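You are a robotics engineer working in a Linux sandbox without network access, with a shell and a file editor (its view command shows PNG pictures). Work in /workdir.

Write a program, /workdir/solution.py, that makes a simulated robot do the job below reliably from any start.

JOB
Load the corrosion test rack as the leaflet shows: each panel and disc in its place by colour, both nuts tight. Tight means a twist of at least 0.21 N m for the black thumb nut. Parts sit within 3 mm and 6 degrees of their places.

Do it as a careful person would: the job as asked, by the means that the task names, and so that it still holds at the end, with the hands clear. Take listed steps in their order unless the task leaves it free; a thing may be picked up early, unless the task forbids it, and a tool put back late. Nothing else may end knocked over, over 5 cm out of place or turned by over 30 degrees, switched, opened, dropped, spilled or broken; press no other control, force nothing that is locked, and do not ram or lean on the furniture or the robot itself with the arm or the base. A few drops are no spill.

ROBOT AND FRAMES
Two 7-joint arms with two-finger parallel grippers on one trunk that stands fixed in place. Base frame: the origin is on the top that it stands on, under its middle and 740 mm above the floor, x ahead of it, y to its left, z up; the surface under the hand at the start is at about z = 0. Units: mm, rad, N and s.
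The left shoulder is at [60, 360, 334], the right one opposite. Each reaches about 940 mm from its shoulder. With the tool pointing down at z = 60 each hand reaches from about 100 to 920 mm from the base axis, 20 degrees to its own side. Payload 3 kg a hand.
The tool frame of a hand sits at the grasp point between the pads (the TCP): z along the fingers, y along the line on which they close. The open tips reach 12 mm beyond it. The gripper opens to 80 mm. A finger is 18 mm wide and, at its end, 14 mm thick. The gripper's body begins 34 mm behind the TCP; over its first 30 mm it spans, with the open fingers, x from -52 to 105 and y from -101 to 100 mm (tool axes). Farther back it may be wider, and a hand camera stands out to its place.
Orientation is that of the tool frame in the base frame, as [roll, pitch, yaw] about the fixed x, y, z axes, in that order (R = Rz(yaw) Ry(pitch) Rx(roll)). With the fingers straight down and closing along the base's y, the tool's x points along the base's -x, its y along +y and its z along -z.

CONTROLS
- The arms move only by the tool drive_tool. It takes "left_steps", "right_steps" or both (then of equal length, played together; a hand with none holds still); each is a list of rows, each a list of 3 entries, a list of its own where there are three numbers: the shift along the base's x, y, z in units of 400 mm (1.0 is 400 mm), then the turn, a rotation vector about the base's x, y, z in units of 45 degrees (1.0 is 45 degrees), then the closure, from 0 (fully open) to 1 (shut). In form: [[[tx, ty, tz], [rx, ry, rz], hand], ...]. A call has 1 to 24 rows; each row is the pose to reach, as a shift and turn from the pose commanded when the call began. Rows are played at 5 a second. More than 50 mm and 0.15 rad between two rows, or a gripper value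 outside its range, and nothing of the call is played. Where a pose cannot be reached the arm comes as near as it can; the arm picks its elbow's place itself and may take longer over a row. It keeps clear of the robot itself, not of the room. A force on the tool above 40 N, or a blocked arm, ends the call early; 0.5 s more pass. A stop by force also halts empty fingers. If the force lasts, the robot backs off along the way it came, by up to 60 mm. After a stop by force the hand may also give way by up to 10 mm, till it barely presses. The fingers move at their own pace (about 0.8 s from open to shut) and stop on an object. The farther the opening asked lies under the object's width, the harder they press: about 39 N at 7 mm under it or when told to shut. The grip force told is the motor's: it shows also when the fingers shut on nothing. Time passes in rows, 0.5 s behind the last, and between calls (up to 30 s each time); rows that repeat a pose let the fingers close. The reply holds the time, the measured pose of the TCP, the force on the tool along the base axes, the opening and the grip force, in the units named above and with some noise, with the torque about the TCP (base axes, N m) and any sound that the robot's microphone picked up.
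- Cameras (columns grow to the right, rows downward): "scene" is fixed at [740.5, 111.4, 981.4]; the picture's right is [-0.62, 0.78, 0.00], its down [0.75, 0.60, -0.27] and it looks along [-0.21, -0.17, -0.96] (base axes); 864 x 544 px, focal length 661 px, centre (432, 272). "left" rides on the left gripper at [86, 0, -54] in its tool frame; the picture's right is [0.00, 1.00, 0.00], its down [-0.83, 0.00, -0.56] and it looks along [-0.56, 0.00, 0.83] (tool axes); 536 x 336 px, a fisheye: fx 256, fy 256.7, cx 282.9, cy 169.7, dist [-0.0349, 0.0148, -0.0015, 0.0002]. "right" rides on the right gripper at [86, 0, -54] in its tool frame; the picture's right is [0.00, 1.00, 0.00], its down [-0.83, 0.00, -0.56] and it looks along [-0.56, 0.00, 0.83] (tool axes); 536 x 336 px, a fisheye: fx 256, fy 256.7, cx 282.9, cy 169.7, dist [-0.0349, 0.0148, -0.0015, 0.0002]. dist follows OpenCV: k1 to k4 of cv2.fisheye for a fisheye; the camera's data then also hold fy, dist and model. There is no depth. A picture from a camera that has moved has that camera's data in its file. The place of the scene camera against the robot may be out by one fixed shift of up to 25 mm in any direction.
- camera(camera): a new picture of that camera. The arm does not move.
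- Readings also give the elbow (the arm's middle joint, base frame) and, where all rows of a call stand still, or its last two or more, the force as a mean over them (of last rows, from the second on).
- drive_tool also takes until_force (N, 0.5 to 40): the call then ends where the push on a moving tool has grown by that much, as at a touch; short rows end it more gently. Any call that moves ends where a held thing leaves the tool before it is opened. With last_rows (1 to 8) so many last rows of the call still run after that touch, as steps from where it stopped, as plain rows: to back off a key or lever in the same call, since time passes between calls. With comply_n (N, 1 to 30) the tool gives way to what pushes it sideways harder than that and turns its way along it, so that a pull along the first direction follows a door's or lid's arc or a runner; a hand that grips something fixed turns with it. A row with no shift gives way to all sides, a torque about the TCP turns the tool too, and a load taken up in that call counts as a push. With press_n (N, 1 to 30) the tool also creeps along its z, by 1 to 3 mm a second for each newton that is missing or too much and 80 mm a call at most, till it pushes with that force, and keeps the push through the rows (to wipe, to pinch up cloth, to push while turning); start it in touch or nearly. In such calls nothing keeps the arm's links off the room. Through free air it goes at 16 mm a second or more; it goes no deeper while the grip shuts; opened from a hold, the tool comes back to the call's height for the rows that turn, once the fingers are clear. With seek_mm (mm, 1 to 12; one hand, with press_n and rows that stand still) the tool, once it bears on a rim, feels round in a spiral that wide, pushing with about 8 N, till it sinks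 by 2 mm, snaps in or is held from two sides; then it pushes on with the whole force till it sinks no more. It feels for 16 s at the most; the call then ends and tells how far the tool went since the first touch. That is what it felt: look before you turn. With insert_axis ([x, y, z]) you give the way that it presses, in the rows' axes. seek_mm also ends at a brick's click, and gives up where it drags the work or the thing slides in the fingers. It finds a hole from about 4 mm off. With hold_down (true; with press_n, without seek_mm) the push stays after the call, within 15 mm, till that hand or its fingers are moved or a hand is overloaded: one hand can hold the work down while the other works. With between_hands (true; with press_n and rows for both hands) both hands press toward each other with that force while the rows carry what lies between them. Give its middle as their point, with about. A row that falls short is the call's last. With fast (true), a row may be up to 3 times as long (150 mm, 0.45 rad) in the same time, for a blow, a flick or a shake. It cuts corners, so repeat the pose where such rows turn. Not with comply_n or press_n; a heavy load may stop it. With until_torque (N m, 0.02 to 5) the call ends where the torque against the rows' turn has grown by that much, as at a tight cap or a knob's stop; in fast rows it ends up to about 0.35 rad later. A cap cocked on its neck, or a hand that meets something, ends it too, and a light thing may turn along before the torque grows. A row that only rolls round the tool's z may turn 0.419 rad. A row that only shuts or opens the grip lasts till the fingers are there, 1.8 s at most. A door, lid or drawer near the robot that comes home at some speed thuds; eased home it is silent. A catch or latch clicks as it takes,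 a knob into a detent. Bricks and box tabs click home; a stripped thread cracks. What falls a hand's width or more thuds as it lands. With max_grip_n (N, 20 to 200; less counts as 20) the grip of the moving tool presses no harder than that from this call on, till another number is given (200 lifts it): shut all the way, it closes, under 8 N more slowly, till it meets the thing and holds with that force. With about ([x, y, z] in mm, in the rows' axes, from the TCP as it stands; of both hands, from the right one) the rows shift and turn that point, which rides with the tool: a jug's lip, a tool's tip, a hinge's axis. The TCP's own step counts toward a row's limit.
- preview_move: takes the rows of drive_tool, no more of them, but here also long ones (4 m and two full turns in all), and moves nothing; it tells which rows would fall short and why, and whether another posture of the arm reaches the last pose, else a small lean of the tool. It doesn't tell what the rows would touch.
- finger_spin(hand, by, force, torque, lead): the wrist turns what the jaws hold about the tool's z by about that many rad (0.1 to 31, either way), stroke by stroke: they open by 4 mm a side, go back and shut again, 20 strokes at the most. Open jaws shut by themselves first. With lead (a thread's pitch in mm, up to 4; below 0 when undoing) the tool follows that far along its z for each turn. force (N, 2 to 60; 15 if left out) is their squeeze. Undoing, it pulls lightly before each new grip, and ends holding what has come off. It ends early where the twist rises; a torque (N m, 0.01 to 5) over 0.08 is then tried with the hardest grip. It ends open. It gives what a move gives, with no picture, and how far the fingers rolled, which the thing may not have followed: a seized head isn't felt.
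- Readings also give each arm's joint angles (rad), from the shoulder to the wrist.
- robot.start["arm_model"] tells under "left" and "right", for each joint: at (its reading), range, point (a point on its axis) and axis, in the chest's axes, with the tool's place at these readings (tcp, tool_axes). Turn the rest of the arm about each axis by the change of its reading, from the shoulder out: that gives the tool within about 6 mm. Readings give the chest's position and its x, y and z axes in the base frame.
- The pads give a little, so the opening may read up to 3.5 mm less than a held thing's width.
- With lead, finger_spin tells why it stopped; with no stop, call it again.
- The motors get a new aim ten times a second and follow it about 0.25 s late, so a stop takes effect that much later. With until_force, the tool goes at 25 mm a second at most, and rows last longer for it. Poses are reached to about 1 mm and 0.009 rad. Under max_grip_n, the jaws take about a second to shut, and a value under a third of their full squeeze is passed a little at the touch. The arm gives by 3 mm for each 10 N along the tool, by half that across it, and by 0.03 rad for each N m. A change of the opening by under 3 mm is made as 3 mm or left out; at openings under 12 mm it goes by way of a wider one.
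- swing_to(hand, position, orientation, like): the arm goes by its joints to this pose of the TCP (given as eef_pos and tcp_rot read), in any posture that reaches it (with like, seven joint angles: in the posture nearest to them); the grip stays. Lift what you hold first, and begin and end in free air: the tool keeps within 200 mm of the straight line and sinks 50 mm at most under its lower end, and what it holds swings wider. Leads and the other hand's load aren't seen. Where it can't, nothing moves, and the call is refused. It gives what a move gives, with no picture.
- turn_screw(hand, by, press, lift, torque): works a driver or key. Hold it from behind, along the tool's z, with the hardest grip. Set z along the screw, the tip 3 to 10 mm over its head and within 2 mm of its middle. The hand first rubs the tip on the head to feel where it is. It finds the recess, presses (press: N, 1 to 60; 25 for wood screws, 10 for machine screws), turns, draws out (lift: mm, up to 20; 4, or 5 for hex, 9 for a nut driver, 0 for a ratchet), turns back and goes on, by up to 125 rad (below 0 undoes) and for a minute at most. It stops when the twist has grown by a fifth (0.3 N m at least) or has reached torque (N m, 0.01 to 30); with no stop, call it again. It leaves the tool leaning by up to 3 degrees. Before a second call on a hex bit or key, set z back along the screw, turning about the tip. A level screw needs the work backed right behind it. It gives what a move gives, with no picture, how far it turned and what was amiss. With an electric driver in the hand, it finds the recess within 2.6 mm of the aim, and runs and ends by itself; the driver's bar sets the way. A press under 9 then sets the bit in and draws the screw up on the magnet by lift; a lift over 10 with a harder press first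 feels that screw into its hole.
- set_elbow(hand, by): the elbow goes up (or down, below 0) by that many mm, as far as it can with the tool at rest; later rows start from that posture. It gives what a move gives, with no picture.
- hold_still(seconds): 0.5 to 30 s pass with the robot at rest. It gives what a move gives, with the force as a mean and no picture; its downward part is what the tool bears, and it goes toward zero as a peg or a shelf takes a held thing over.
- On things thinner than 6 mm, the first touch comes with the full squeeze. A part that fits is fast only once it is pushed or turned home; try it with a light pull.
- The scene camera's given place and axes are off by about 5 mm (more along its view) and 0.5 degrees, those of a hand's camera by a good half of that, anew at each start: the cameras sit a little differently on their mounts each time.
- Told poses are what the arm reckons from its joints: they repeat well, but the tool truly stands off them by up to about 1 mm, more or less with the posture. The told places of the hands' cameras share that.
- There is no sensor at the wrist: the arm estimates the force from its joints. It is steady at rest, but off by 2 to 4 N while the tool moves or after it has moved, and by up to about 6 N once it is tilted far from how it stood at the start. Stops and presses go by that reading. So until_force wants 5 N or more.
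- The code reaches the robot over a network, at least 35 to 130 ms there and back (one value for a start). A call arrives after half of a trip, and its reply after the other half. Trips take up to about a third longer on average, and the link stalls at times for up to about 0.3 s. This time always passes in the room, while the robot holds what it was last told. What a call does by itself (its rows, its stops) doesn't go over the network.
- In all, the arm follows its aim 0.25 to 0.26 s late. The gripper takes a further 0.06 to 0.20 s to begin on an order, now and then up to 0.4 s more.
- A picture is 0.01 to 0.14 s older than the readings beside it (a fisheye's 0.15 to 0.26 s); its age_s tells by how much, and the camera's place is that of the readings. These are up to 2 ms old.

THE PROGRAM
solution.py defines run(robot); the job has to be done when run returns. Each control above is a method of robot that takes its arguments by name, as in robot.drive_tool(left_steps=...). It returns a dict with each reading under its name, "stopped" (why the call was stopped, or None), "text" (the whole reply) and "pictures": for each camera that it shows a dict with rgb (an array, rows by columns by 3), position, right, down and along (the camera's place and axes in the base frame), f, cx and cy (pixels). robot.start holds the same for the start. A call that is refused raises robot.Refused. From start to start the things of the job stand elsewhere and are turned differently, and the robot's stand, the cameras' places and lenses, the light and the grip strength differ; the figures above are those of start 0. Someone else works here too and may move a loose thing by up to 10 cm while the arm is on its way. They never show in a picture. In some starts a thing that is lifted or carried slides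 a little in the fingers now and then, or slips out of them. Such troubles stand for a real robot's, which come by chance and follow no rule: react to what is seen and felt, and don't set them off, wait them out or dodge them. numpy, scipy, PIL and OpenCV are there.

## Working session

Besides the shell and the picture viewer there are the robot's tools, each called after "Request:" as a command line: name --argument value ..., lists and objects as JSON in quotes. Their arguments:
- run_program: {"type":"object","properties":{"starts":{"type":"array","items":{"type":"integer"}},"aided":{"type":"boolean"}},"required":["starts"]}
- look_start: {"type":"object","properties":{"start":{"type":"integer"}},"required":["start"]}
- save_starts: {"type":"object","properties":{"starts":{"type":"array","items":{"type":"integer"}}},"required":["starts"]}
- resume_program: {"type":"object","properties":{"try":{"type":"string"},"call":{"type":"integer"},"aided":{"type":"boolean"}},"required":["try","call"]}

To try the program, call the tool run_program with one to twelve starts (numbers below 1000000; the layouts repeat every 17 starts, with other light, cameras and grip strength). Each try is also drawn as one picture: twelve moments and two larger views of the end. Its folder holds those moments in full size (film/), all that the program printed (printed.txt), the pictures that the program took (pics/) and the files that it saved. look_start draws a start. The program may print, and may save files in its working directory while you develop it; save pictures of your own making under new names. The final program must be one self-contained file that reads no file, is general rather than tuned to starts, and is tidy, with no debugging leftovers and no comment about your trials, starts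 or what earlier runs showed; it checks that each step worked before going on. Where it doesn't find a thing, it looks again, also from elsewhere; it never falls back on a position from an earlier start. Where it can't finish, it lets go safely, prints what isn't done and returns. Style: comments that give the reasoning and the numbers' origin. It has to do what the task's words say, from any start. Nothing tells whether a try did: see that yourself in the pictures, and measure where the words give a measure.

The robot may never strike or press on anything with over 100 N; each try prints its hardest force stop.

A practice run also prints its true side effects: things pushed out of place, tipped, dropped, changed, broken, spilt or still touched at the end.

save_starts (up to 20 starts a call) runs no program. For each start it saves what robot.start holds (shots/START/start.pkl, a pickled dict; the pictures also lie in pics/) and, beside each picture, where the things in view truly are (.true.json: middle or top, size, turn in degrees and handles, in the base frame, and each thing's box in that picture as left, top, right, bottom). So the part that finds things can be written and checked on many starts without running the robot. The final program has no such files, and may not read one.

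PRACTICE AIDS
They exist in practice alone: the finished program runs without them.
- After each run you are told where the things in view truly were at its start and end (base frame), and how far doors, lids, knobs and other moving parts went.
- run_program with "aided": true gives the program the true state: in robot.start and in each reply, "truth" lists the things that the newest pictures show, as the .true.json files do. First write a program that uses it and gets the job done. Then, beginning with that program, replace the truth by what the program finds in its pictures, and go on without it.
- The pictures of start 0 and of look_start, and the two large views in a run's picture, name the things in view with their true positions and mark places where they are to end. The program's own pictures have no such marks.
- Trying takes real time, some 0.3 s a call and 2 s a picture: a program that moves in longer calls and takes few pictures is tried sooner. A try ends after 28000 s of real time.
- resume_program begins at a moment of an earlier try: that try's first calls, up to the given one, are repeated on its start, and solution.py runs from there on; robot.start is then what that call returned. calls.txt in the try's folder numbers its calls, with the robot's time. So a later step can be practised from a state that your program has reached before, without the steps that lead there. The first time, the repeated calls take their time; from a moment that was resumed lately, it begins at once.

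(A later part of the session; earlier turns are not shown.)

View /workdir/v/m.png

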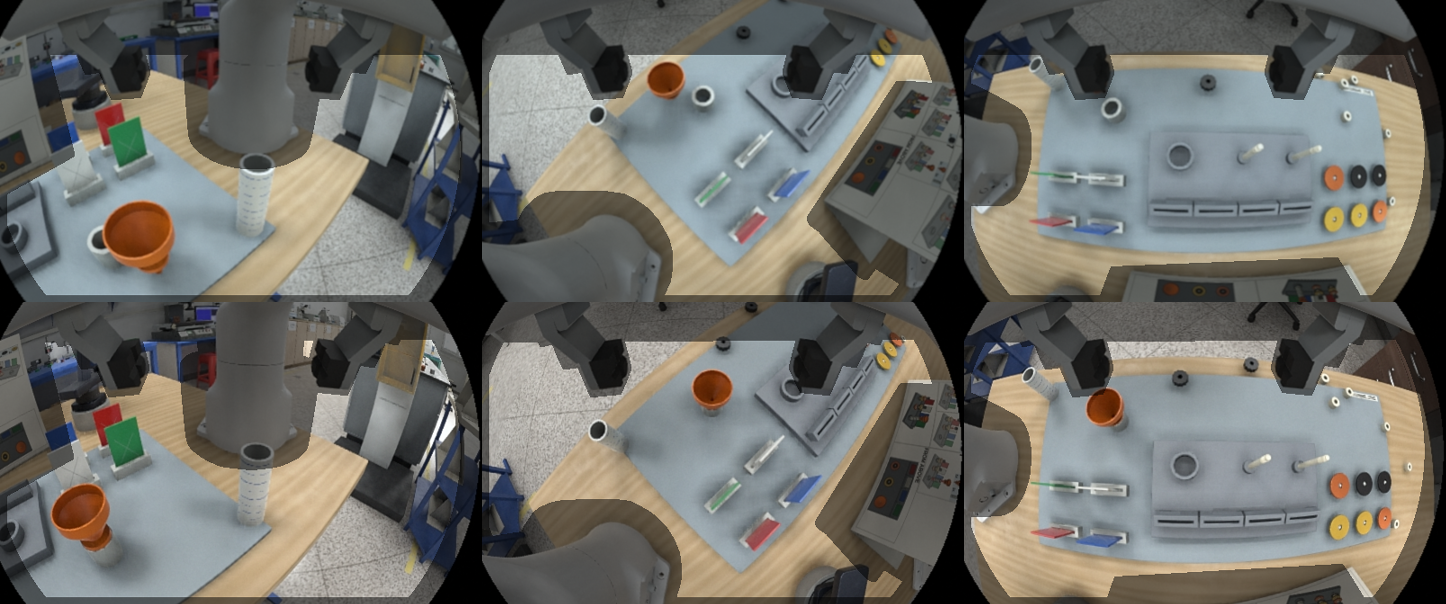

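```bash
cd /workdir && ls -la . src dev exp runs && cat build.sh
```

```text
.:
total 152
drwxr-xr-x 11 agent agent  4096 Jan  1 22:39 .
drwxr-xr-x 22 root  root   4096 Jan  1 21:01 ..
drwxr-xr-x  2 agent agent  4096 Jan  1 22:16 __pycache__
-rwxr-xr-x  1 agent agent   124 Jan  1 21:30 build.sh
-rw-r--r--  1 agent agent  1745 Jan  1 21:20 cal1.py
-rw-r--r--  1 agent agent   176 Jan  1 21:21 calL0.npy
-rw-r--r--  1 agent agent   192 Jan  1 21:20 calR0.npy
-rw-r--r--  1 agent agent   176 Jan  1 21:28 calR0b.npy
drwxr-xr-x  2 agent agent  4096 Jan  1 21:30 dev
drwxr-xr-x  2 agent agent  4096 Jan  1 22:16 exp
-rw-r--r--  1 agent agent  3971 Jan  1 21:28 fit_rack.py
-rw-r--r--  1 agent agent  2369 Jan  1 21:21 m2.py
-rw-r--r--  1 agent agent  3103 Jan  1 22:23 mounts9.pkl
drwxr-xr-x  2 agent agent  4096 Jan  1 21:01 pics
drwxr-xr-x 26 agent agent  4096 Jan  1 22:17 runs
drwxr-xr-x 19 agent agent  4096 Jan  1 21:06 shots
-rw-r--r--  1 agent agent 34138 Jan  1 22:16 solution.py
drwxr-xr-x  2 agent agent  4096 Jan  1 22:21 src
drwxr-xr-x  3 agent agent  4096 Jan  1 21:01 start0
-rw-r--r--  1 agent agent   948 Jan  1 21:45 t1.py
-rw-r--r--  1 agent agent  1857 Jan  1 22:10 t2.py
-rw-r--r--  1 agent agent  2234 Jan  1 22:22 t3.py
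-rw-r--r--  1 agent agent   696 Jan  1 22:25 t4.py
-rw-r--r--  1 agent agent  1335 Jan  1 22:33 t5.py
-rw-r--r--  1 agent agent   437 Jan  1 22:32 t6.py
-rw-r--r--  1 agent agent  1193 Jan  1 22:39 t7.py
-rw-r--r--  1 agent agent  6135 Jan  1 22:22 tools.py
drwxr-xr-x  2 agent agent  4096 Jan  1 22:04 v

dev:
total 12
drwxr-xr-x  2 agent agent 4096 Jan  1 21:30 .
drwxr-xr-x 11 agent agent 4096 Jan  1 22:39 ..
-rw-r--r--  1 agent agent 2313 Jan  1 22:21 log.py

exp:
total 40
drwxr-xr-x  2 agent agent 4096 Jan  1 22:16 .
drwxr-xr-x 11 agent agent 4096 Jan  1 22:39 ..
-rw-r--r--  1 agent agent 2238 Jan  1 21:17 base.py
-rw-r--r--  1 agent agent  592 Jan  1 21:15 e1.py
-rw-r--r--  1 agent agent 1731 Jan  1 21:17 e2.py
-rw-r--r--  1 agent agent 1084 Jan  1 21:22 e3.py
-rw-r--r--  1 agent agent  377 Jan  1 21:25 e4.py
-rw-r--r--  1 agent agent 4060 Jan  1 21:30 e5.py
-rw-r--r--  1 agent agent 1227 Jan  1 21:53 e6.py
-rw-r--r--  1 agent agent 1554 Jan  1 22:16 e7.py

runs:
total 104
drwxr-xr-x 26 agent agent 4096 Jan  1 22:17 .
drwxr-xr-x 11 agent agent 4096 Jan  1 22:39 ..
drwxr-xr-x  3 agent agent 4096 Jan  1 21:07 002_start1
drwxr-xr-x  4 agent agent 4096 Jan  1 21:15 003_start0
drwxr-xr-x  4 agent agent 4096 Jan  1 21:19 004_start0
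drwxr-xr-x  4 agent agent 4096 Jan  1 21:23 005_start0
drwxr-xr-x  4 agent agent 4096 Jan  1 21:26 006_start18
drwxr-xr-x  4 agent agent 4096 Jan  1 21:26 006_start20
drwxr-xr-x  4 agent agent 4096 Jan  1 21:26 006_start22
drwxr-xr-x  4 agent agent 4096 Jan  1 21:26 006_start27
drwxr-xr-x  4 agent agent 4096 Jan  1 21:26 006_start30
drwxr-xr-x  4 agent agent 4096 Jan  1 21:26 006_start31
drwxr-xr-x  4 agent agent 4096 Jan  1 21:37 007_start0
drwxr-xr-x  4 agent agent 4096 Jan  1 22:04 008_start0
drwxr-xr-x  4 agent agent 4096 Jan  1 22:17 009_start34
drwxr-xr-x  4 agent agent 4096 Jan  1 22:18 009_start35
drwxr-xr-x  4 agent agent 4096 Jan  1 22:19 009_start36
drwxr-xr-x  4 agent agent 4096 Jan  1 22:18 009_start37
drwxr-xr-x  4 agent agent 4096 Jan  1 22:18 009_start38
drwxr-xr-x  4 agent agent 4096 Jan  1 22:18 009_start39
drwxr-xr-x  4 agent agent 4096 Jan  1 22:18 009_start40
drwxr-xr-x  4 agent agent 4096 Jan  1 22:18 009_start41
drwxr-xr-x  4 agent agent 4096 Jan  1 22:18 009_start44
drwxr-xr-x  4 agent agent 4096 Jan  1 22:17 009_start47
drwxr-xr-x  4 agent agent 4096 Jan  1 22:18 009_start48
drwxr-xr-x  4 agent agent 4096 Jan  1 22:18 009_start49

src:
total 64
drwxr-xr-x  2 agent agent 4096 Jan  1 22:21 .
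drwxr-xr-x 11 agent agent 4096 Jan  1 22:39 ..
-rw-r--r--  1 agent agent 7581 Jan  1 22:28 a_geometry.py
-rw-r--r--  1 agent agent 5722 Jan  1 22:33 b_kit.py
-rw-r--r--  1 agent agent 9116 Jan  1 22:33 c_view.py
-rw-r--r--  1 agent agent 4246 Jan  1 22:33 d_fit.py
-rw-r--r--  1 agent agent 8641 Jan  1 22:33 e_find.py
-rw-r--r--  1 agent agent 7390 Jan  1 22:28 f_arm.py
#!/bin/bash
# usage: build.sh [extra files]
cd /workdir; cat src/*.py "$@" > solution.py; python3 -m py_compile solution.py
```

```bash
cd /workdir && cat src/a_geometry.py src/b_kit.py
```

```text
import copy
import itertools
from dataclasses import dataclass

import cv2
import numpy as np
from scipy.spatial.transform import Rotation

X, Y, Z = np.eye(3)


# ---------------------------------------------------------------- frames

def shift(x=0.0, y=0.0, z=0.0):
    T = np.eye(4)
    T[:3, 3] = x, y, z
    return T


def turn(axis, degrees):
    T = np.eye(4)
    T[:3, :3] = Rotation.from_rotvec(unit(axis) * np.radians(degrees)).as_matrix()
    return T


def raised(T, height):
    return shift(z=height) @ T


def unit(v):
    v = np.asarray(v, float)
    return v / np.maximum(np.linalg.norm(v, axis=-1, keepdims=True), 1e-12)


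def inv(T):
    return np.linalg.inv(T)


def apply(T, points):
    return np.asarray(points, float) @ T[:3, :3].T + T[:3, 3]


def nudge(T, twist):
    """T shifted by twist[:3] and turned about its own origin by twist[3:] (base axes)."""
    moved = T.copy()
    moved[:3, :3] = Rotation.from_rotvec(twist[3:]).as_matrix() @ T[:3, :3]
    moved[:3, 3] += twist[:3]
    return moved


def twist_to(A, B):
    """The twist that nudges A onto B."""
    return np.r_[B[:3, 3] - A[:3, 3], Rotation.from_matrix(B[:3, :3] @ A[:3, :3].T).as_rotvec()]


def angle(a, b):
    return np.degrees(np.arccos(np.clip(unit(a) @ unit(b), -1, 1)))


def heading(v):
    return np.degrees(np.arctan2(v[1], v[0]))


def spaced(a, b, step):
    """Points between a and b, about step apart, the ends left out."""
    a, b = np.asarray(a, float), np.asarray(b, float)
    n = max(1, int(round(np.linalg.norm(b - a) / step)))
    return a + (b - a) * ((np.arange(n) + 0.5) / n)[:, None]


# ---------------------------------------------------------------- solids

class Block:
    """A box about its middle; with only_top, just the rim of its top face shows."""

    def __init__(self, size, at=None, only_top=False):
        self.half = np.array(size, float) / 2
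        self.at = np.eye(4) if at is None else at
        self.low, self.high = -self.half, self.half
        self.only_top = only_top

    def distance(self, P):
        q = np.abs(P) - self.half
        return np.linalg.norm(np.maximum(q, 0), axis=-1) + np.minimum(q.max(axis=-1), 0)

    def edges(self, eye, step):
        points, tangents = [], []
        for k, sa, sb in itertools.product(range(3), (-1, 1), (-1, 1)):
            start = np.roll([-1, sa, sb], k) * self.half
            end = np.roll([1, sa, sb], k) * self.half
            if self.only_top and min(start[2], end[2]) < 0:
                continue
            line = spaced(start, end, step)
            points.append(line)
            tangents.append(np.tile(np.eye(3)[k], (len(line), 1)))
        return np.vstack(points), np.vstack(tangents)

    def skin(self, step):
        axes = [np.linspace(-h, h, int(np.ceil(2 * h / step)) + 1) for h in self.half]
        grid = np.stack(np.meshgrid(*axes), -1).reshape(-1, 3)
        return grid[self.distance(grid) > -1e-6]


class Turned:
    """A solid of revolution about z; outline lists the (radius, z) corners of its section."""

    def __init__(self, outline, at=None):
        self.a = np.array(outline, float)
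        self.b = np.roll(self.a, -1, axis=0)
        self.at = np.eye(4) if at is None else at
        r = self.a[:, 0].max()
        self.low = np.array([-r, -r, self.a[:, 1].min()])
        self.high = np.array([r, r, self.a[:, 1].max()])
        self.faces = [(a, b) for a, b in zip(self.a, self.b) if a[0] > 0 or b[0] > 0]

    def distance(self, P):
        r, z = np.hypot(P[..., 0], P[..., 1]), P[..., 2]
        nearest, inside = np.full(r.shape, np.inf), np.zeros(r.shape, bool)
        for (r0, z0), (r1, z1) in self.faces:
            dr, dz = r1 - r0, z1 - z0
            t = np.clip(((r - r0) * dr + (z - z0) * dz) / (dr * dr + dz * dz), 0, 1)
            nearest = np.minimum(nearest, np.hypot(r - r0 - t * dr, z - z0 - t * dz))
            if dz:
                inside ^= ((z0 > z) != (z1 > z)) & (r < r0 + (z - z0) * dr / dz)
        return np.where(inside, -nearest, nearest)

    @staticmethod
    def ring(r, z, step):
        n = max(12, int(2 * np.pi * r / step))
        a = np.arange(n) * 2 * np.pi / n
        return (np.c_[r * np.cos(a), r * np.sin(a), np.full(n, z)],
                np.c_[-np.sin(a), np.cos(a), np.zeros(n)])

    def edges(self, eye, step):
        """The rims, and the lines along which the eye's rays graze a face."""
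        found = [self.ring(r, z, step) for r, z in self.a if r > 0]
        for (r0, z0), (r1, z1) in self.faces:
            if z0 == z1:
                continue
            cosine = (r0 + (eye[2] - z0) * (r1 - r0) / (z1 - z0)) / max(np.hypot(*eye[:2]), 1e-6)
            if abs(cosine) >= 1:
                continue
            for side in (-1, 1):
                a = np.arctan2(eye[1], eye[0]) + side * np.arccos(cosine)
                out = np.array([np.cos(a), np.sin(a), 0])
                start, end = r0 * out + z0 * Z, r1 * out + z1 * Z
                line = spaced(start, end, step)
                found.append((line, np.tile(unit(end - start), (len(line), 1))))
        return np.vstack([f[0] for f in found]), np.vstack([f[1] for f in found])

    def skin(self, step):
        return np.vstack([self.ring(r, z, step)[0] for a, b in self.faces for r, z in spaced(a, b, step)])


def pipe(outer, inner, low, high, at=None):
    """A straight pipe by its diameters; a rod where inner is 0."""
    return Turned([(inner / 2, low), (outer / 2, low), (outer / 2, high), (inner / 2, high)], at)


class Thing:
    """Solids that move together. Fits use the edges of those in shown."""

    def __init__(self, name, solids, pose=None, shown=None):
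        self.name, self.solids = name, solids
        self.pose = np.eye(4) if pose is None else pose
        self.shown = solids if shown is None else shown

    @property
    def place(self):
        return self.pose[:3, 3]

    @property
    def axis(self):
        return self.pose[:3, 2]

    def at(self, pose):
        moved = copy.copy(self)
        moved.pose = pose
        return moved

    def distance(self, P, within=30.0):
        """Signed distance of the points from the thing, capped at within."""
        P = np.asarray(P, float)
        flat = P.reshape(-1, 3)
        nearest = np.full(len(flat), within)
        if not len(flat):
            return nearest.reshape(P.shape[:-1])
        low, high = flat.min(0) - within, flat.max(0) + within
        for solid in self.solids:
            T = self.pose @ solid.at
            middle = apply(T, (solid.low + solid.high) / 2)
            span = np.abs(T[:3, :3]) @ (solid.high - solid.low) / 2
            if (middle + span < low).any() or (middle - span > high).any():
                continue
            near = np.flatnonzero((np.abs(flat - middle) < span + within).all(1))
            nearest[near] = np.minimum(nearest[near], solid.distance(apply(inv(T), flat[near])))
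        return nearest.reshape(P.shape[:-1])

    def edges(self, eye, step):
        points, tangents = [], []
        for solid in self.shown:
            T = self.pose @ solid.at
            P, D = solid.edges(apply(inv(T), eye), step)
            points.append(apply(T, P))
            tangents.append(D @ T[:3, :3].T)
        return np.vstack(points), np.vstack(tangents)

    def skin(self, step):
        return np.vstack([apply(self.pose @ s.at, s.skin(step)) for s in self.solids])


def distance(things, P, within=30.0):
    nearest = np.full(np.shape(P)[:-1], within)
    for thing in things:
        nearest = np.minimum(nearest, thing.distance(P, within))
    return nearest


# ---------------------------------------------------------------- the kit
# Sizes in mm, measured in the hand cameras' pictures and by the jaws' opening. A thing's frame
# has z up as it stands; parts have their origin in the middle of their length.

MAT_TOP, PLATE_TOP, BOSS_TOP, SOCKET_TOP, STUD_TOP = 8.0, 26.0, 38.0, 41.0, 122.0
MAT_SIZE, PLATE_SIZE = np.array([320.0, 700.0]), np.array([149.0, 269.0])

# The rack's frame lies on the table under the middle of the plate, x from slots to studs.
STUDS = [shift(34.6, -95.0), shift(34.6, -12.0)]
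SOCKET = shift(34.6, 85.2)
SLOTS = [shift(-45.4, y, 49.0) @ turn(Y, -20) for y in (-96, -32, 32, 96)]
SLOT_DEPTH = 18.0


def make_mat():
    """Its frame lies on the table, x away from the leaflet, which stands along a long side."""
    return Thing("mat", [Block((*MAT_SIZE, MAT_TOP), shift(z=MAT_TOP / 2), only_top=True)])


def make_table():
    return Thing("table", [Block((4000, 4000, 100), shift(z=-50))])


def make_leaflet():
    """An A3 card that leans back by 30 degrees, with its prop, in the mat's frame."""
    return Thing("leaflet", [Block((20, 430, 320), shift(-205) @ turn(Y, -30) @ shift(-10, 0, 150)),
                             Block((160, 430, 20), shift(-305, 0, 10))])


def make_base(shoulder):
    """The part of an arm that stands on the table."""
    return Thing("base", [pipe(220, 0, 0, 140), pipe(160, 0, 140, 400)], shift(*shoulder[:2]))


def make_rack():
    shown = [Block((*PLATE_SIZE, 18), shift(z=PLATE_TOP - 9), only_top=True),
             pipe(41, 31.5, PLATE_TOP, SOCKET_TOP, SOCKET)]
    for stud in STUDS:
        shown += [Turned([(0, BOSS_TOP), (3.9, BOSS_TOP), (3.9, STUD_TOP - 1), (3, STUD_TOP), (0, STUD_TOP)], stud),
                  pipe(19.5, 0, PLATE_TOP, BOSS_TOP, stud)]
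    shown += [Block((4.1, 49.5, 1), slot @ shift(z=-0.5), only_top=True) for slot in SLOTS]
    blocks = [Block((16, 62, 24), slot @ shift(z=-12)) for slot in SLOTS]
    return Thing("rack", shown + blocks, shown=shown)


def make_fingers(gap):
    """The fingers in the tool frame: the task's figures, the rest as the other camera shows it."""
    solids = []
    for side in (-1, 1):
        solids += [Block((18, 14, 18), shift(0, side * (gap / 2 + 7), 3)),
                   Block((20, 14, 14), shift(0, side * (gap / 2 + 14), -13)),
                   Block((22, 27, 16), shift(0, side * (gap / 2 + 13.5), -28))]
    return Thing("fingers", solids)


# The gripper's body in two tiers, its clamp, the camera, the camera's stalk and the wrist.
HAND = Thing("hand", [Block((44, 202, 28), shift(z=-51)), Block((62, 202, 55), shift(z=-90)),
                      Block((24, 40, 40), shift(-41, 0, -64)),
                      Block((30, 30, 24), shift(92, 0, -64) @ turn(Y, -34)),
                      Block((66, 10, 10), shift(55, 0, -79) @ turn(Y, -22)),
                      pipe(190, 0, -160, -117), pipe(110, 0, -300, -160)])


@dataclass(eq=False)
class Kind:
    name: str
    solid: object
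    width: float             # across the place where it is gripped
    pinch: float             # the height of that place in the part's frame
    depth: float             # and how far beyond the TCP it is held, so that the part's foot clears the fingertips
    tilts: tuple             # the angles from upright at which it lies still on a top
    reversible: bool         # whether it fits either way up
    holder: object = None    # what it may stand in on the mat, in its own frame
    squeeze: float = 200.0   # the grip's limit in N; 20 is the least, for thin plastic

    @property
    def reach(self):
        """How far its middle may lie from that of a patch of its colour."""
        return max(10.0, 0.5 * np.linalg.norm(self.solid.high[1:]))


PANEL = Kind("panel", Block((3, 48, 80)), 3, 33, 0, (90,), True, Block((16, 62, 16), shift(z=-32)))
DISC = Kind("disc", Turned([(4.75, -2.5), (22.6, -2.5), (22.8, 2.3), (4.75, 2.5)]), 46, 0, 7.5, (0,), True,
            Turned([(0, -11.5), (15, -11.5), (15, -2.5), (4, -2.5), (4, 8), (0, 8)]))
SPACER = Kind("spacer", pipe(19.8, 9.6, -8, 8), 20, 0, 7, (0, 90), True)
NUT = Kind("nut", Turned([(4.2, -8), (8, -8), (8, -4), (13.4, -4), (13.4, 8), (4.2, 8)]), 28, 2, 5, (0, 90, 180), False)
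TUBE = Kind("tube", Turned([(0, -45), (15, -45), (15, 45), (12, 45), (12, -42), (0, -42)]), 30, 36, 4, (0, 90), False,
            squeeze=20)
FUNNEL = Kind("funnel", Turned([(2, -36), (4, -36), (4, -10), (17, -10), (17, -6), (6, -6), (28, 24), (28, 36),
                                (26, 36), (26, 24), (2, -6)]), 56, 30, 4, (0, 72, 180), False,
              pipe(34, 24, -40, -10), squeeze=20)


class Part(Thing):
    """A part of the kit; held_up tells that it stands in its kind's holder."""

    def __init__(self, kind, colour, pose=None, held_up=False):
        super().__init__(f"{colour} {kind.name}", [kind.solid], pose)
        self.kind, self.colour, self.held_up = kind, colour, held_up

    @property
    def tilt(self):
        tilt = angle(self.axis, Z)
        return min(tilt, 180 - tilt) if self.kind.reversible else tilt

    def rim(self):
        """Points on the edges, which hold the part's extremes in every direction."""
        return self.edges(self.place + 1e6 * self.axis, 2.0)[0]

    def headings(self):
        """The turns about the vertical that make it look different, some 8 mm apart at its ends."""
        if self.kind is not PANEL and not 1 < self.tilt < 179:
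            return [0]
        step = min(30, np.degrees(8 / np.linalg.norm(self.rim()[:, :2] - self.place[:2], axis=1).max()))
        return np.arange(0, 180 if self.kind.reversible else 360, step)

    def holder(self):
        return Thing("holder", [self.kind.holder], self.pose)
```

```bash
cd /workdir && cat src/c_view.py src/d_fit.py
```

```text
# ---------------------------------------------------------------- pictures

class View:
    """One picture with its camera. The told camera place is corrected by mount."""

    def __init__(self, picture, mount=None, blockers=()):
        u, _, vt = np.linalg.svd(np.array([picture[k] for k in ("right", "down", "along")], float).T)
        self.told = shift(*picture["position"])
        self.told[:3, :3] = u @ vt
        self.pose = self.told if mount is None else self.told @ mount
        self.focal = np.array([picture["f"], picture.get("fy", picture["f"])], float)
        self.centre = np.array([picture["cx"], picture["cy"]], float)
        self.dist = picture["dist"] if picture.get("model") == "fisheye" else None
        self.blockers = list(blockers)
        self.rgb = np.asarray(picture["rgb"])
        self.smooth = cv2.GaussianBlur(self.rgb.astype(np.float32), (0, 0), 0.7)
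        self.cache = {}

    @property
    def eye(self):
        return self.pose[:3, 3]

    def project(self, P):
        q = (np.asarray(P, float) - self.eye) @ self.pose[:3, :3]
        if self.dist is None:
            return q[..., :2] / np.maximum(q[..., 2:], 1.0) * self.focal + self.centre
        r = np.hypot(q[..., 0], q[..., 1]) + 1e-9
        theta = np.arctan2(r, q[..., 2])
        bent = theta * np.polyval([*self.dist[::-1], 1], theta ** 2)
        return q[..., :2] * (bent / r)[..., None] * self.focal + self.centre

    def inside(self, uv, border=5):
        """Whether the pixels lie in the picture; a fisheye's goes black beyond about 1.05 rad."""
        size = np.array(self.rgb.shape[1::-1])
        ok = ((uv > border) & (uv < size - 1 - border)).all(-1)
        if self.dist is not None:
            ok &= np.linalg.norm((uv - self.centre) / self.focal, axis=-1) < 1.02
        return ok

    def pixel_size(self, point):
        return np.linalg.norm(point - self.eye) / self.focal[0]

    def sees(self, P, own=(), others=()):
        """Which points are in the picture, hidden neither by their own thing nor by others.

        The others count as 1 mm larger: beside their outlines an edge can't be told from them.
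        """
        ok = self.inside(self.project(P))
        if not ok.any():
            return ok
        Q = P[ok]
        length = np.linalg.norm(self.eye - Q, axis=1, keepdims=True)
        steps = np.r_[0.7, 1.5, np.arange(2.5, min(length.max() - 25, 180), 2.5)]
        rays = Q[:, None] + ((self.eye - Q) / length)[:, None] * np.minimum(steps, length - 25)[..., None]
        free = (distance(own, rays, 0.5) > -0.15).all(1)
        gaps = distance(list(others) + self.blockers, rays, 1.5)
        ok[ok] = free & (gaps[:, :4] > -1.0).all(1) & (gaps[:, 4:] > 1.0).all(1)
        return ok

    def outline(self, thing, others=(), spacing=3.0):
        """Visible edge points of a thing, spacing pixels apart, and their normals in the picture."""
        P, D = thing.edges(self.eye, spacing * self.pixel_size(thing.place))
        along = self.project(P + 0.1 * D) - self.project(P)
        # An edge that points at the eye has no direction in the picture.
        ok = np.linalg.norm(along, axis=1) > 0.025 / self.pixel_size(thing.place)
        ok[ok] = self.sees(P[ok], [thing], others)
        return P[ok], unit(along[ok])[:, ::-1] * [1, -1]

    def clear(self):
        """1 where the picture shows the scene, 0 where it shows the hand or nothing."""
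        if "clear" not in self.cache:
            pixels = np.dstack(np.meshgrid(*map(np.arange, self.rgb.shape[1::-1])))
            mask = self.inside(pixels).astype(np.uint8)
            for thing in self.blockers:
                for solid in thing.solids:
                    P = apply(thing.pose @ solid.at, solid.skin(12))
                    P = P[unit(P - self.eye) @ self.pose[:3, 2] > 0.4]
                    if len(P) > 2:
                        cv2.fillConvexPoly(mask, cv2.convexHull(self.project(P).astype(np.int32)), 0)
            self.cache["clear"] = cv2.erode(mask, np.ones((5, 5))).astype(np.float32)
        return self.cache["clear"]

    def tint(self, colour):
        """0 to 1 for each pixel: how much it has that colour.

        Hues are log ratios against the picture's greys; wood reads (0.17, 0.23), copper
        (0.55, 0.47), brass (0.2, 0.8). White tops are 0.3 brighter than their surroundings,
        the nuts 1.0 darker; steel is as dark, or bright where it mirrors a lamp.
        """
        if colour not in self.cache:
            def above(value, limit):
                return np.clip((value - limit) / 0.08 + 0.5, 0, 1)

            red, green, blue = np.moveaxis(np.log(self.smooth + 8), -1, 0)
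            rg, gb = red - green, green - blue
            grey = (np.hypot(rg, gb) < 0.17) & (green > 4)
            rg, gb = rg - np.median(rg[grey]), gb - np.median(gb[grey])
            light = green - np.log(cv2.medianBlur(np.ascontiguousarray(self.rgb[..., 1]), 121) + 8.0)
            # No part is 60 mm wide all over, as the lamps' pools and the robot's white shell are.
            side = int(min(200, 60 * self.focal[0] / self.eye[2]))
            spot = cv2.morphologyEx(cv2.GaussianBlur(green, (0, 0), 0.8), cv2.MORPH_TOPHAT, np.ones((side, side)))
            plain = above(0.2, np.abs(rg)) * above(0.2, np.abs(gb)) * above(0.29, rg + gb)
            white, black = plain * above(light, 0.1) * above(spot, 0.16), plain * above(-0.5, light)
            orange = above(rg, 0.34) * above(gb, 0.22)
            tints = {"white": white, "black": black, "steel": np.maximum(white, black),
                     "collector": np.maximum(white, black),
                     "orange": orange, "copper": orange, "brass": above(gb, 0.47) * above(0.36, np.abs(rg)),
                     "red": above(rg, 0.45) * above(0.26, gb), "green": above(-0.25, rg) * above(gb, 0.1),
                     "blue": above(-0.2, gb) * above(0, rg)}
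            self.cache.update({name: tint.astype(np.float32) for name, tint in tints.items()})
        return self.cache[colour]

    def tensor(self, blur):
        """Colour gradients as a structure tensor (xx, xy, yy), relative to the local brightness."""
        if blur not in self.cache:
            image = cv2.GaussianBlur(np.sqrt(self.rgb.astype(np.float32) + 8) * 24, (0, 0), blur)
            gx, gy = (cv2.Sobel(image, -1, *d, ksize=3, scale=blur / 8) for d in ((1, 0), (0, 1)))
            self.cache[blur] = np.dstack([(gx * gx).sum(2), (gx * gy).sum(2), (gy * gy).sum(2)])
        return self.cache[blur]

    def support(self, P, normals, blur=1.0):
        """0 to 1 for each point: how clearly the picture has an edge of that direction there."""
        xx, xy, yy = np.moveaxis(sample(self.tensor(blur), self.project(P)), -1, 0)
        nx, ny = normals[..., 0], normals[..., 1]
        across = np.maximum(xx * nx * nx + 2 * xy * nx * ny + yy * ny * ny, 0)
        clear = np.maximum(np.sqrt(across) - np.sqrt(np.maximum(xx + yy - across, 0)), 0)
        return clear / (clear + 5.0)

    def offsets(self, P, normals, reach):
        """How far along each normal the picture's edge lies, in pixels, and how strong it is."""
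        s = np.arange(-reach - 1.0, reach + 1.01, 0.25)
        line = self.project(P)[:, None] + s[:, None] * normals[:, None]
        beside = (normals[:, ::-1] * [1, -1])[:, None]
        profile = sum(sample(self.smooth, line + k * beside, cv2.INTER_CUBIC) for k in (-1, 0, 1)) / 3
        slope, s = np.linalg.norm(profile[:, 4:] - profile[:, :-4], axis=2), s[2:-2]
        a, b, c = slope[:, :-2], slope[:, 1:-1], slope[:, 2:]
        # Of several peaks the strong and near one is meant.
        merit = np.where((b >= a) & (b > c), b, 0) * np.exp(-0.5 * (s[1:-1] / reach) ** 2)
        pick = np.arange(len(P)), merit.argmax(1)
        a, b, c = a[pick], b[pick], c[pick]
        fine = np.clip(0.125 * (a - c) / np.minimum(a - 2 * b + c, -1e-6), -0.25, 0.25)
        return s[1:-1][pick[1]] + fine, np.where(merit[pick] > 0, b, 0)

    def evidence(self, P, normals, origin, reach):
        """Normal equations (H, g) for the twist about origin that puts the points on their edges."""
        if len(P) < 6:
            return np.zeros((6, 6)), np.zeros(6)
        miss, strength = self.offsets(P, normals, reach)
        uv = self.project(P)
        pull = np.stack([((self.project(P + 0.05 * e) - uv) * normals).sum(1) / 0.05 for e in (X, Y, Z)], 1)
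        J = np.hstack([pull, np.cross(P - origin, pull)])
        # Camera grain makes slopes of about 4 grey levels. Neighbours share their errors,
        # so a point counts as good to 1 px only; those far off the rest count less (Cauchy).
        weight = strength ** 2 / (strength ** 2 + 12.0 ** 2) / (1 + (miss / (0.35 * reach)) ** 2)
        return (J.T * weight) @ J, J.T @ (weight * miss)


def sample(image, uv, how=cv2.INTER_LINEAR):
    flat = uv.reshape(-1, 2).astype(np.float32)
    rows = np.pad(flat, ((0, 512 - len(flat) % 512), (0, 0))).reshape(-1, 512, 2)
    values = cv2.remap(image, rows, None, how)
    return values.reshape(-1, *image.shape[2:])[:len(flat)].reshape(uv.shape[:-1] + image.shape[2:])


# ---------------------------------------------------------------- fitting shapes to pictures

def prior(frame, shifts, degrees):
    """The information matrix of a pose known to these tolerances along and about frame's axes."""
    R = np.kron(np.eye(2), frame[:3, :3])
    return R @ np.diag(1 / np.r_[shifts, np.radians(degrees)] ** 2) @ R.T


def fit(thing, views, known, others=(), reaches=(3, 3, 2, 2, 1.5, 1.5), around=None):
    """The thing moved onto its edges in the views, held to the pose around by known."""
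    around = thing.pose if around is None else around
    for n, reach in enumerate(reaches):
        if n % 3 == 0:
            outlines = [view.outline(thing, others) for view in views]
            outlines = [(apply(inv(thing.pose), P), normals) for P, normals in outlines]
        H, g = known.copy(), known @ twist_to(thing.pose, around)
        for view, (P, normals) in zip(views, outlines):
            dH, dg = view.evidence(apply(thing.pose, P), normals, thing.place, reach)
            H, g = H + dH, g + dg
        thing = thing.at(nudge(thing.pose, np.linalg.solve(H, g)))
    return thing


def slide(thing, views, shifts, others=(), slack=0.0):
    """The thing at that of the shifts where the views support its edges best, and that support.

    Edges count that lie about slack (mm) off.
    """
    total, count = np.zeros(len(shifts)), 0
    for view in views:
        blur = min((1.0, 1.6, 2.5, 4.0), key=lambda b: abs(b - slack / view.pixel_size(thing.place)))
        P, normals = view.outline(thing, others, spacing=3.0 * blur)
        keep = slice(None, None, 1 + len(P) // 250)
        P, normals = P[keep], normals[keep]
        if len(P):
            total += view.support(P + shifts[:, None], normals, blur).sum(1)
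            count += len(P)
    best = total.argmax()
    return thing.at(shift(*shifts[best]) @ thing.pose), total[best] / (count + 8)


def grid(reach, step, heights=(0,)):
    side = np.arange(-np.floor(reach / step), np.floor(reach / step) + 1) * step
    return np.array(list(itertools.product(side, side, heights)), float)


def agreement(thing, views, others=()):
    return slide(thing, views, np.zeros((1, 3)), others)[1]


def calibrate(rack, views, others=()):
    """The camera's true seat on the hand (as a correction to the told one), and the rack.

    The views show the rack from different sides, so an error of the seat moves it differently
    in each. The task gives that error as about 3 mm and 0.3 degrees; twice that is allowed.
    """
    mount = np.eye(4)
    level = prior(np.eye(4), (50, 50, 1.0), (0.1, 0.1, 20))
    seat = prior(np.eye(4), (6, 6, 6), (0.6, 0.6, 0.6))
    # Each told pose is off by some tenths of a millimetre of its own, which caps a view's weight.
    wobble = inv(prior(np.eye(4), (0.3, 0.3, 0.3), (0.06, 0.06, 0.06)))
    flat = shift(*rack.place[:2]) @ turn(Z, heading(rack.pose[:3, 0]))
    for n in range(2):
        seen = []
        for view in views:
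            view.pose = view.told @ mount
            near = slide(rack, [view], grid(9, 1.5, (-4, 0, 4)), others)[0] if n == 0 else rack
            near = fit(near, [view], prior(np.eye(4), (5, 5, 5), (1, 1, 2)), others)
            P, normals = view.outline(near, others)
            seen.append((near.pose, view.evidence(P, normals, near.place, 1.5)[0]))
        H, g = np.zeros((12, 12)), np.zeros(12)
        H[:6, :6], g[:6] = level, level @ twist_to(rack.pose, flat)
        H[6:, 6:], g[6:] = seat, seat @ twist_to(mount, np.eye(4))
        for view, (pose, weight) in zip(views, seen):
            weight = inv(inv(weight + 1e-6 * np.eye(6)) + wobble)
            # A camera truly moved by a twist shows the rack moved by the opposite one.
            effect = [twist_to(rack.pose, view.pose @ nudge(np.eye(4), -1e-4 * e) @ inv(view.pose) @ rack.pose) / 1e-4
                      for e in np.eye(6)]
            J = np.hstack([np.eye(6), np.array(effect).T])
            H, g = H + J.T @ weight @ J, g + J.T @ weight @ twist_to(rack.pose, pose)
        step = np.linalg.solve(H, g)
        rack, mount = rack.at(nudge(rack.pose, step[:6])), mount @ nudge(np.eye(4), step[6:])
    for view in views:
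        view.pose = view.told @ mount
    return mount, rack
```

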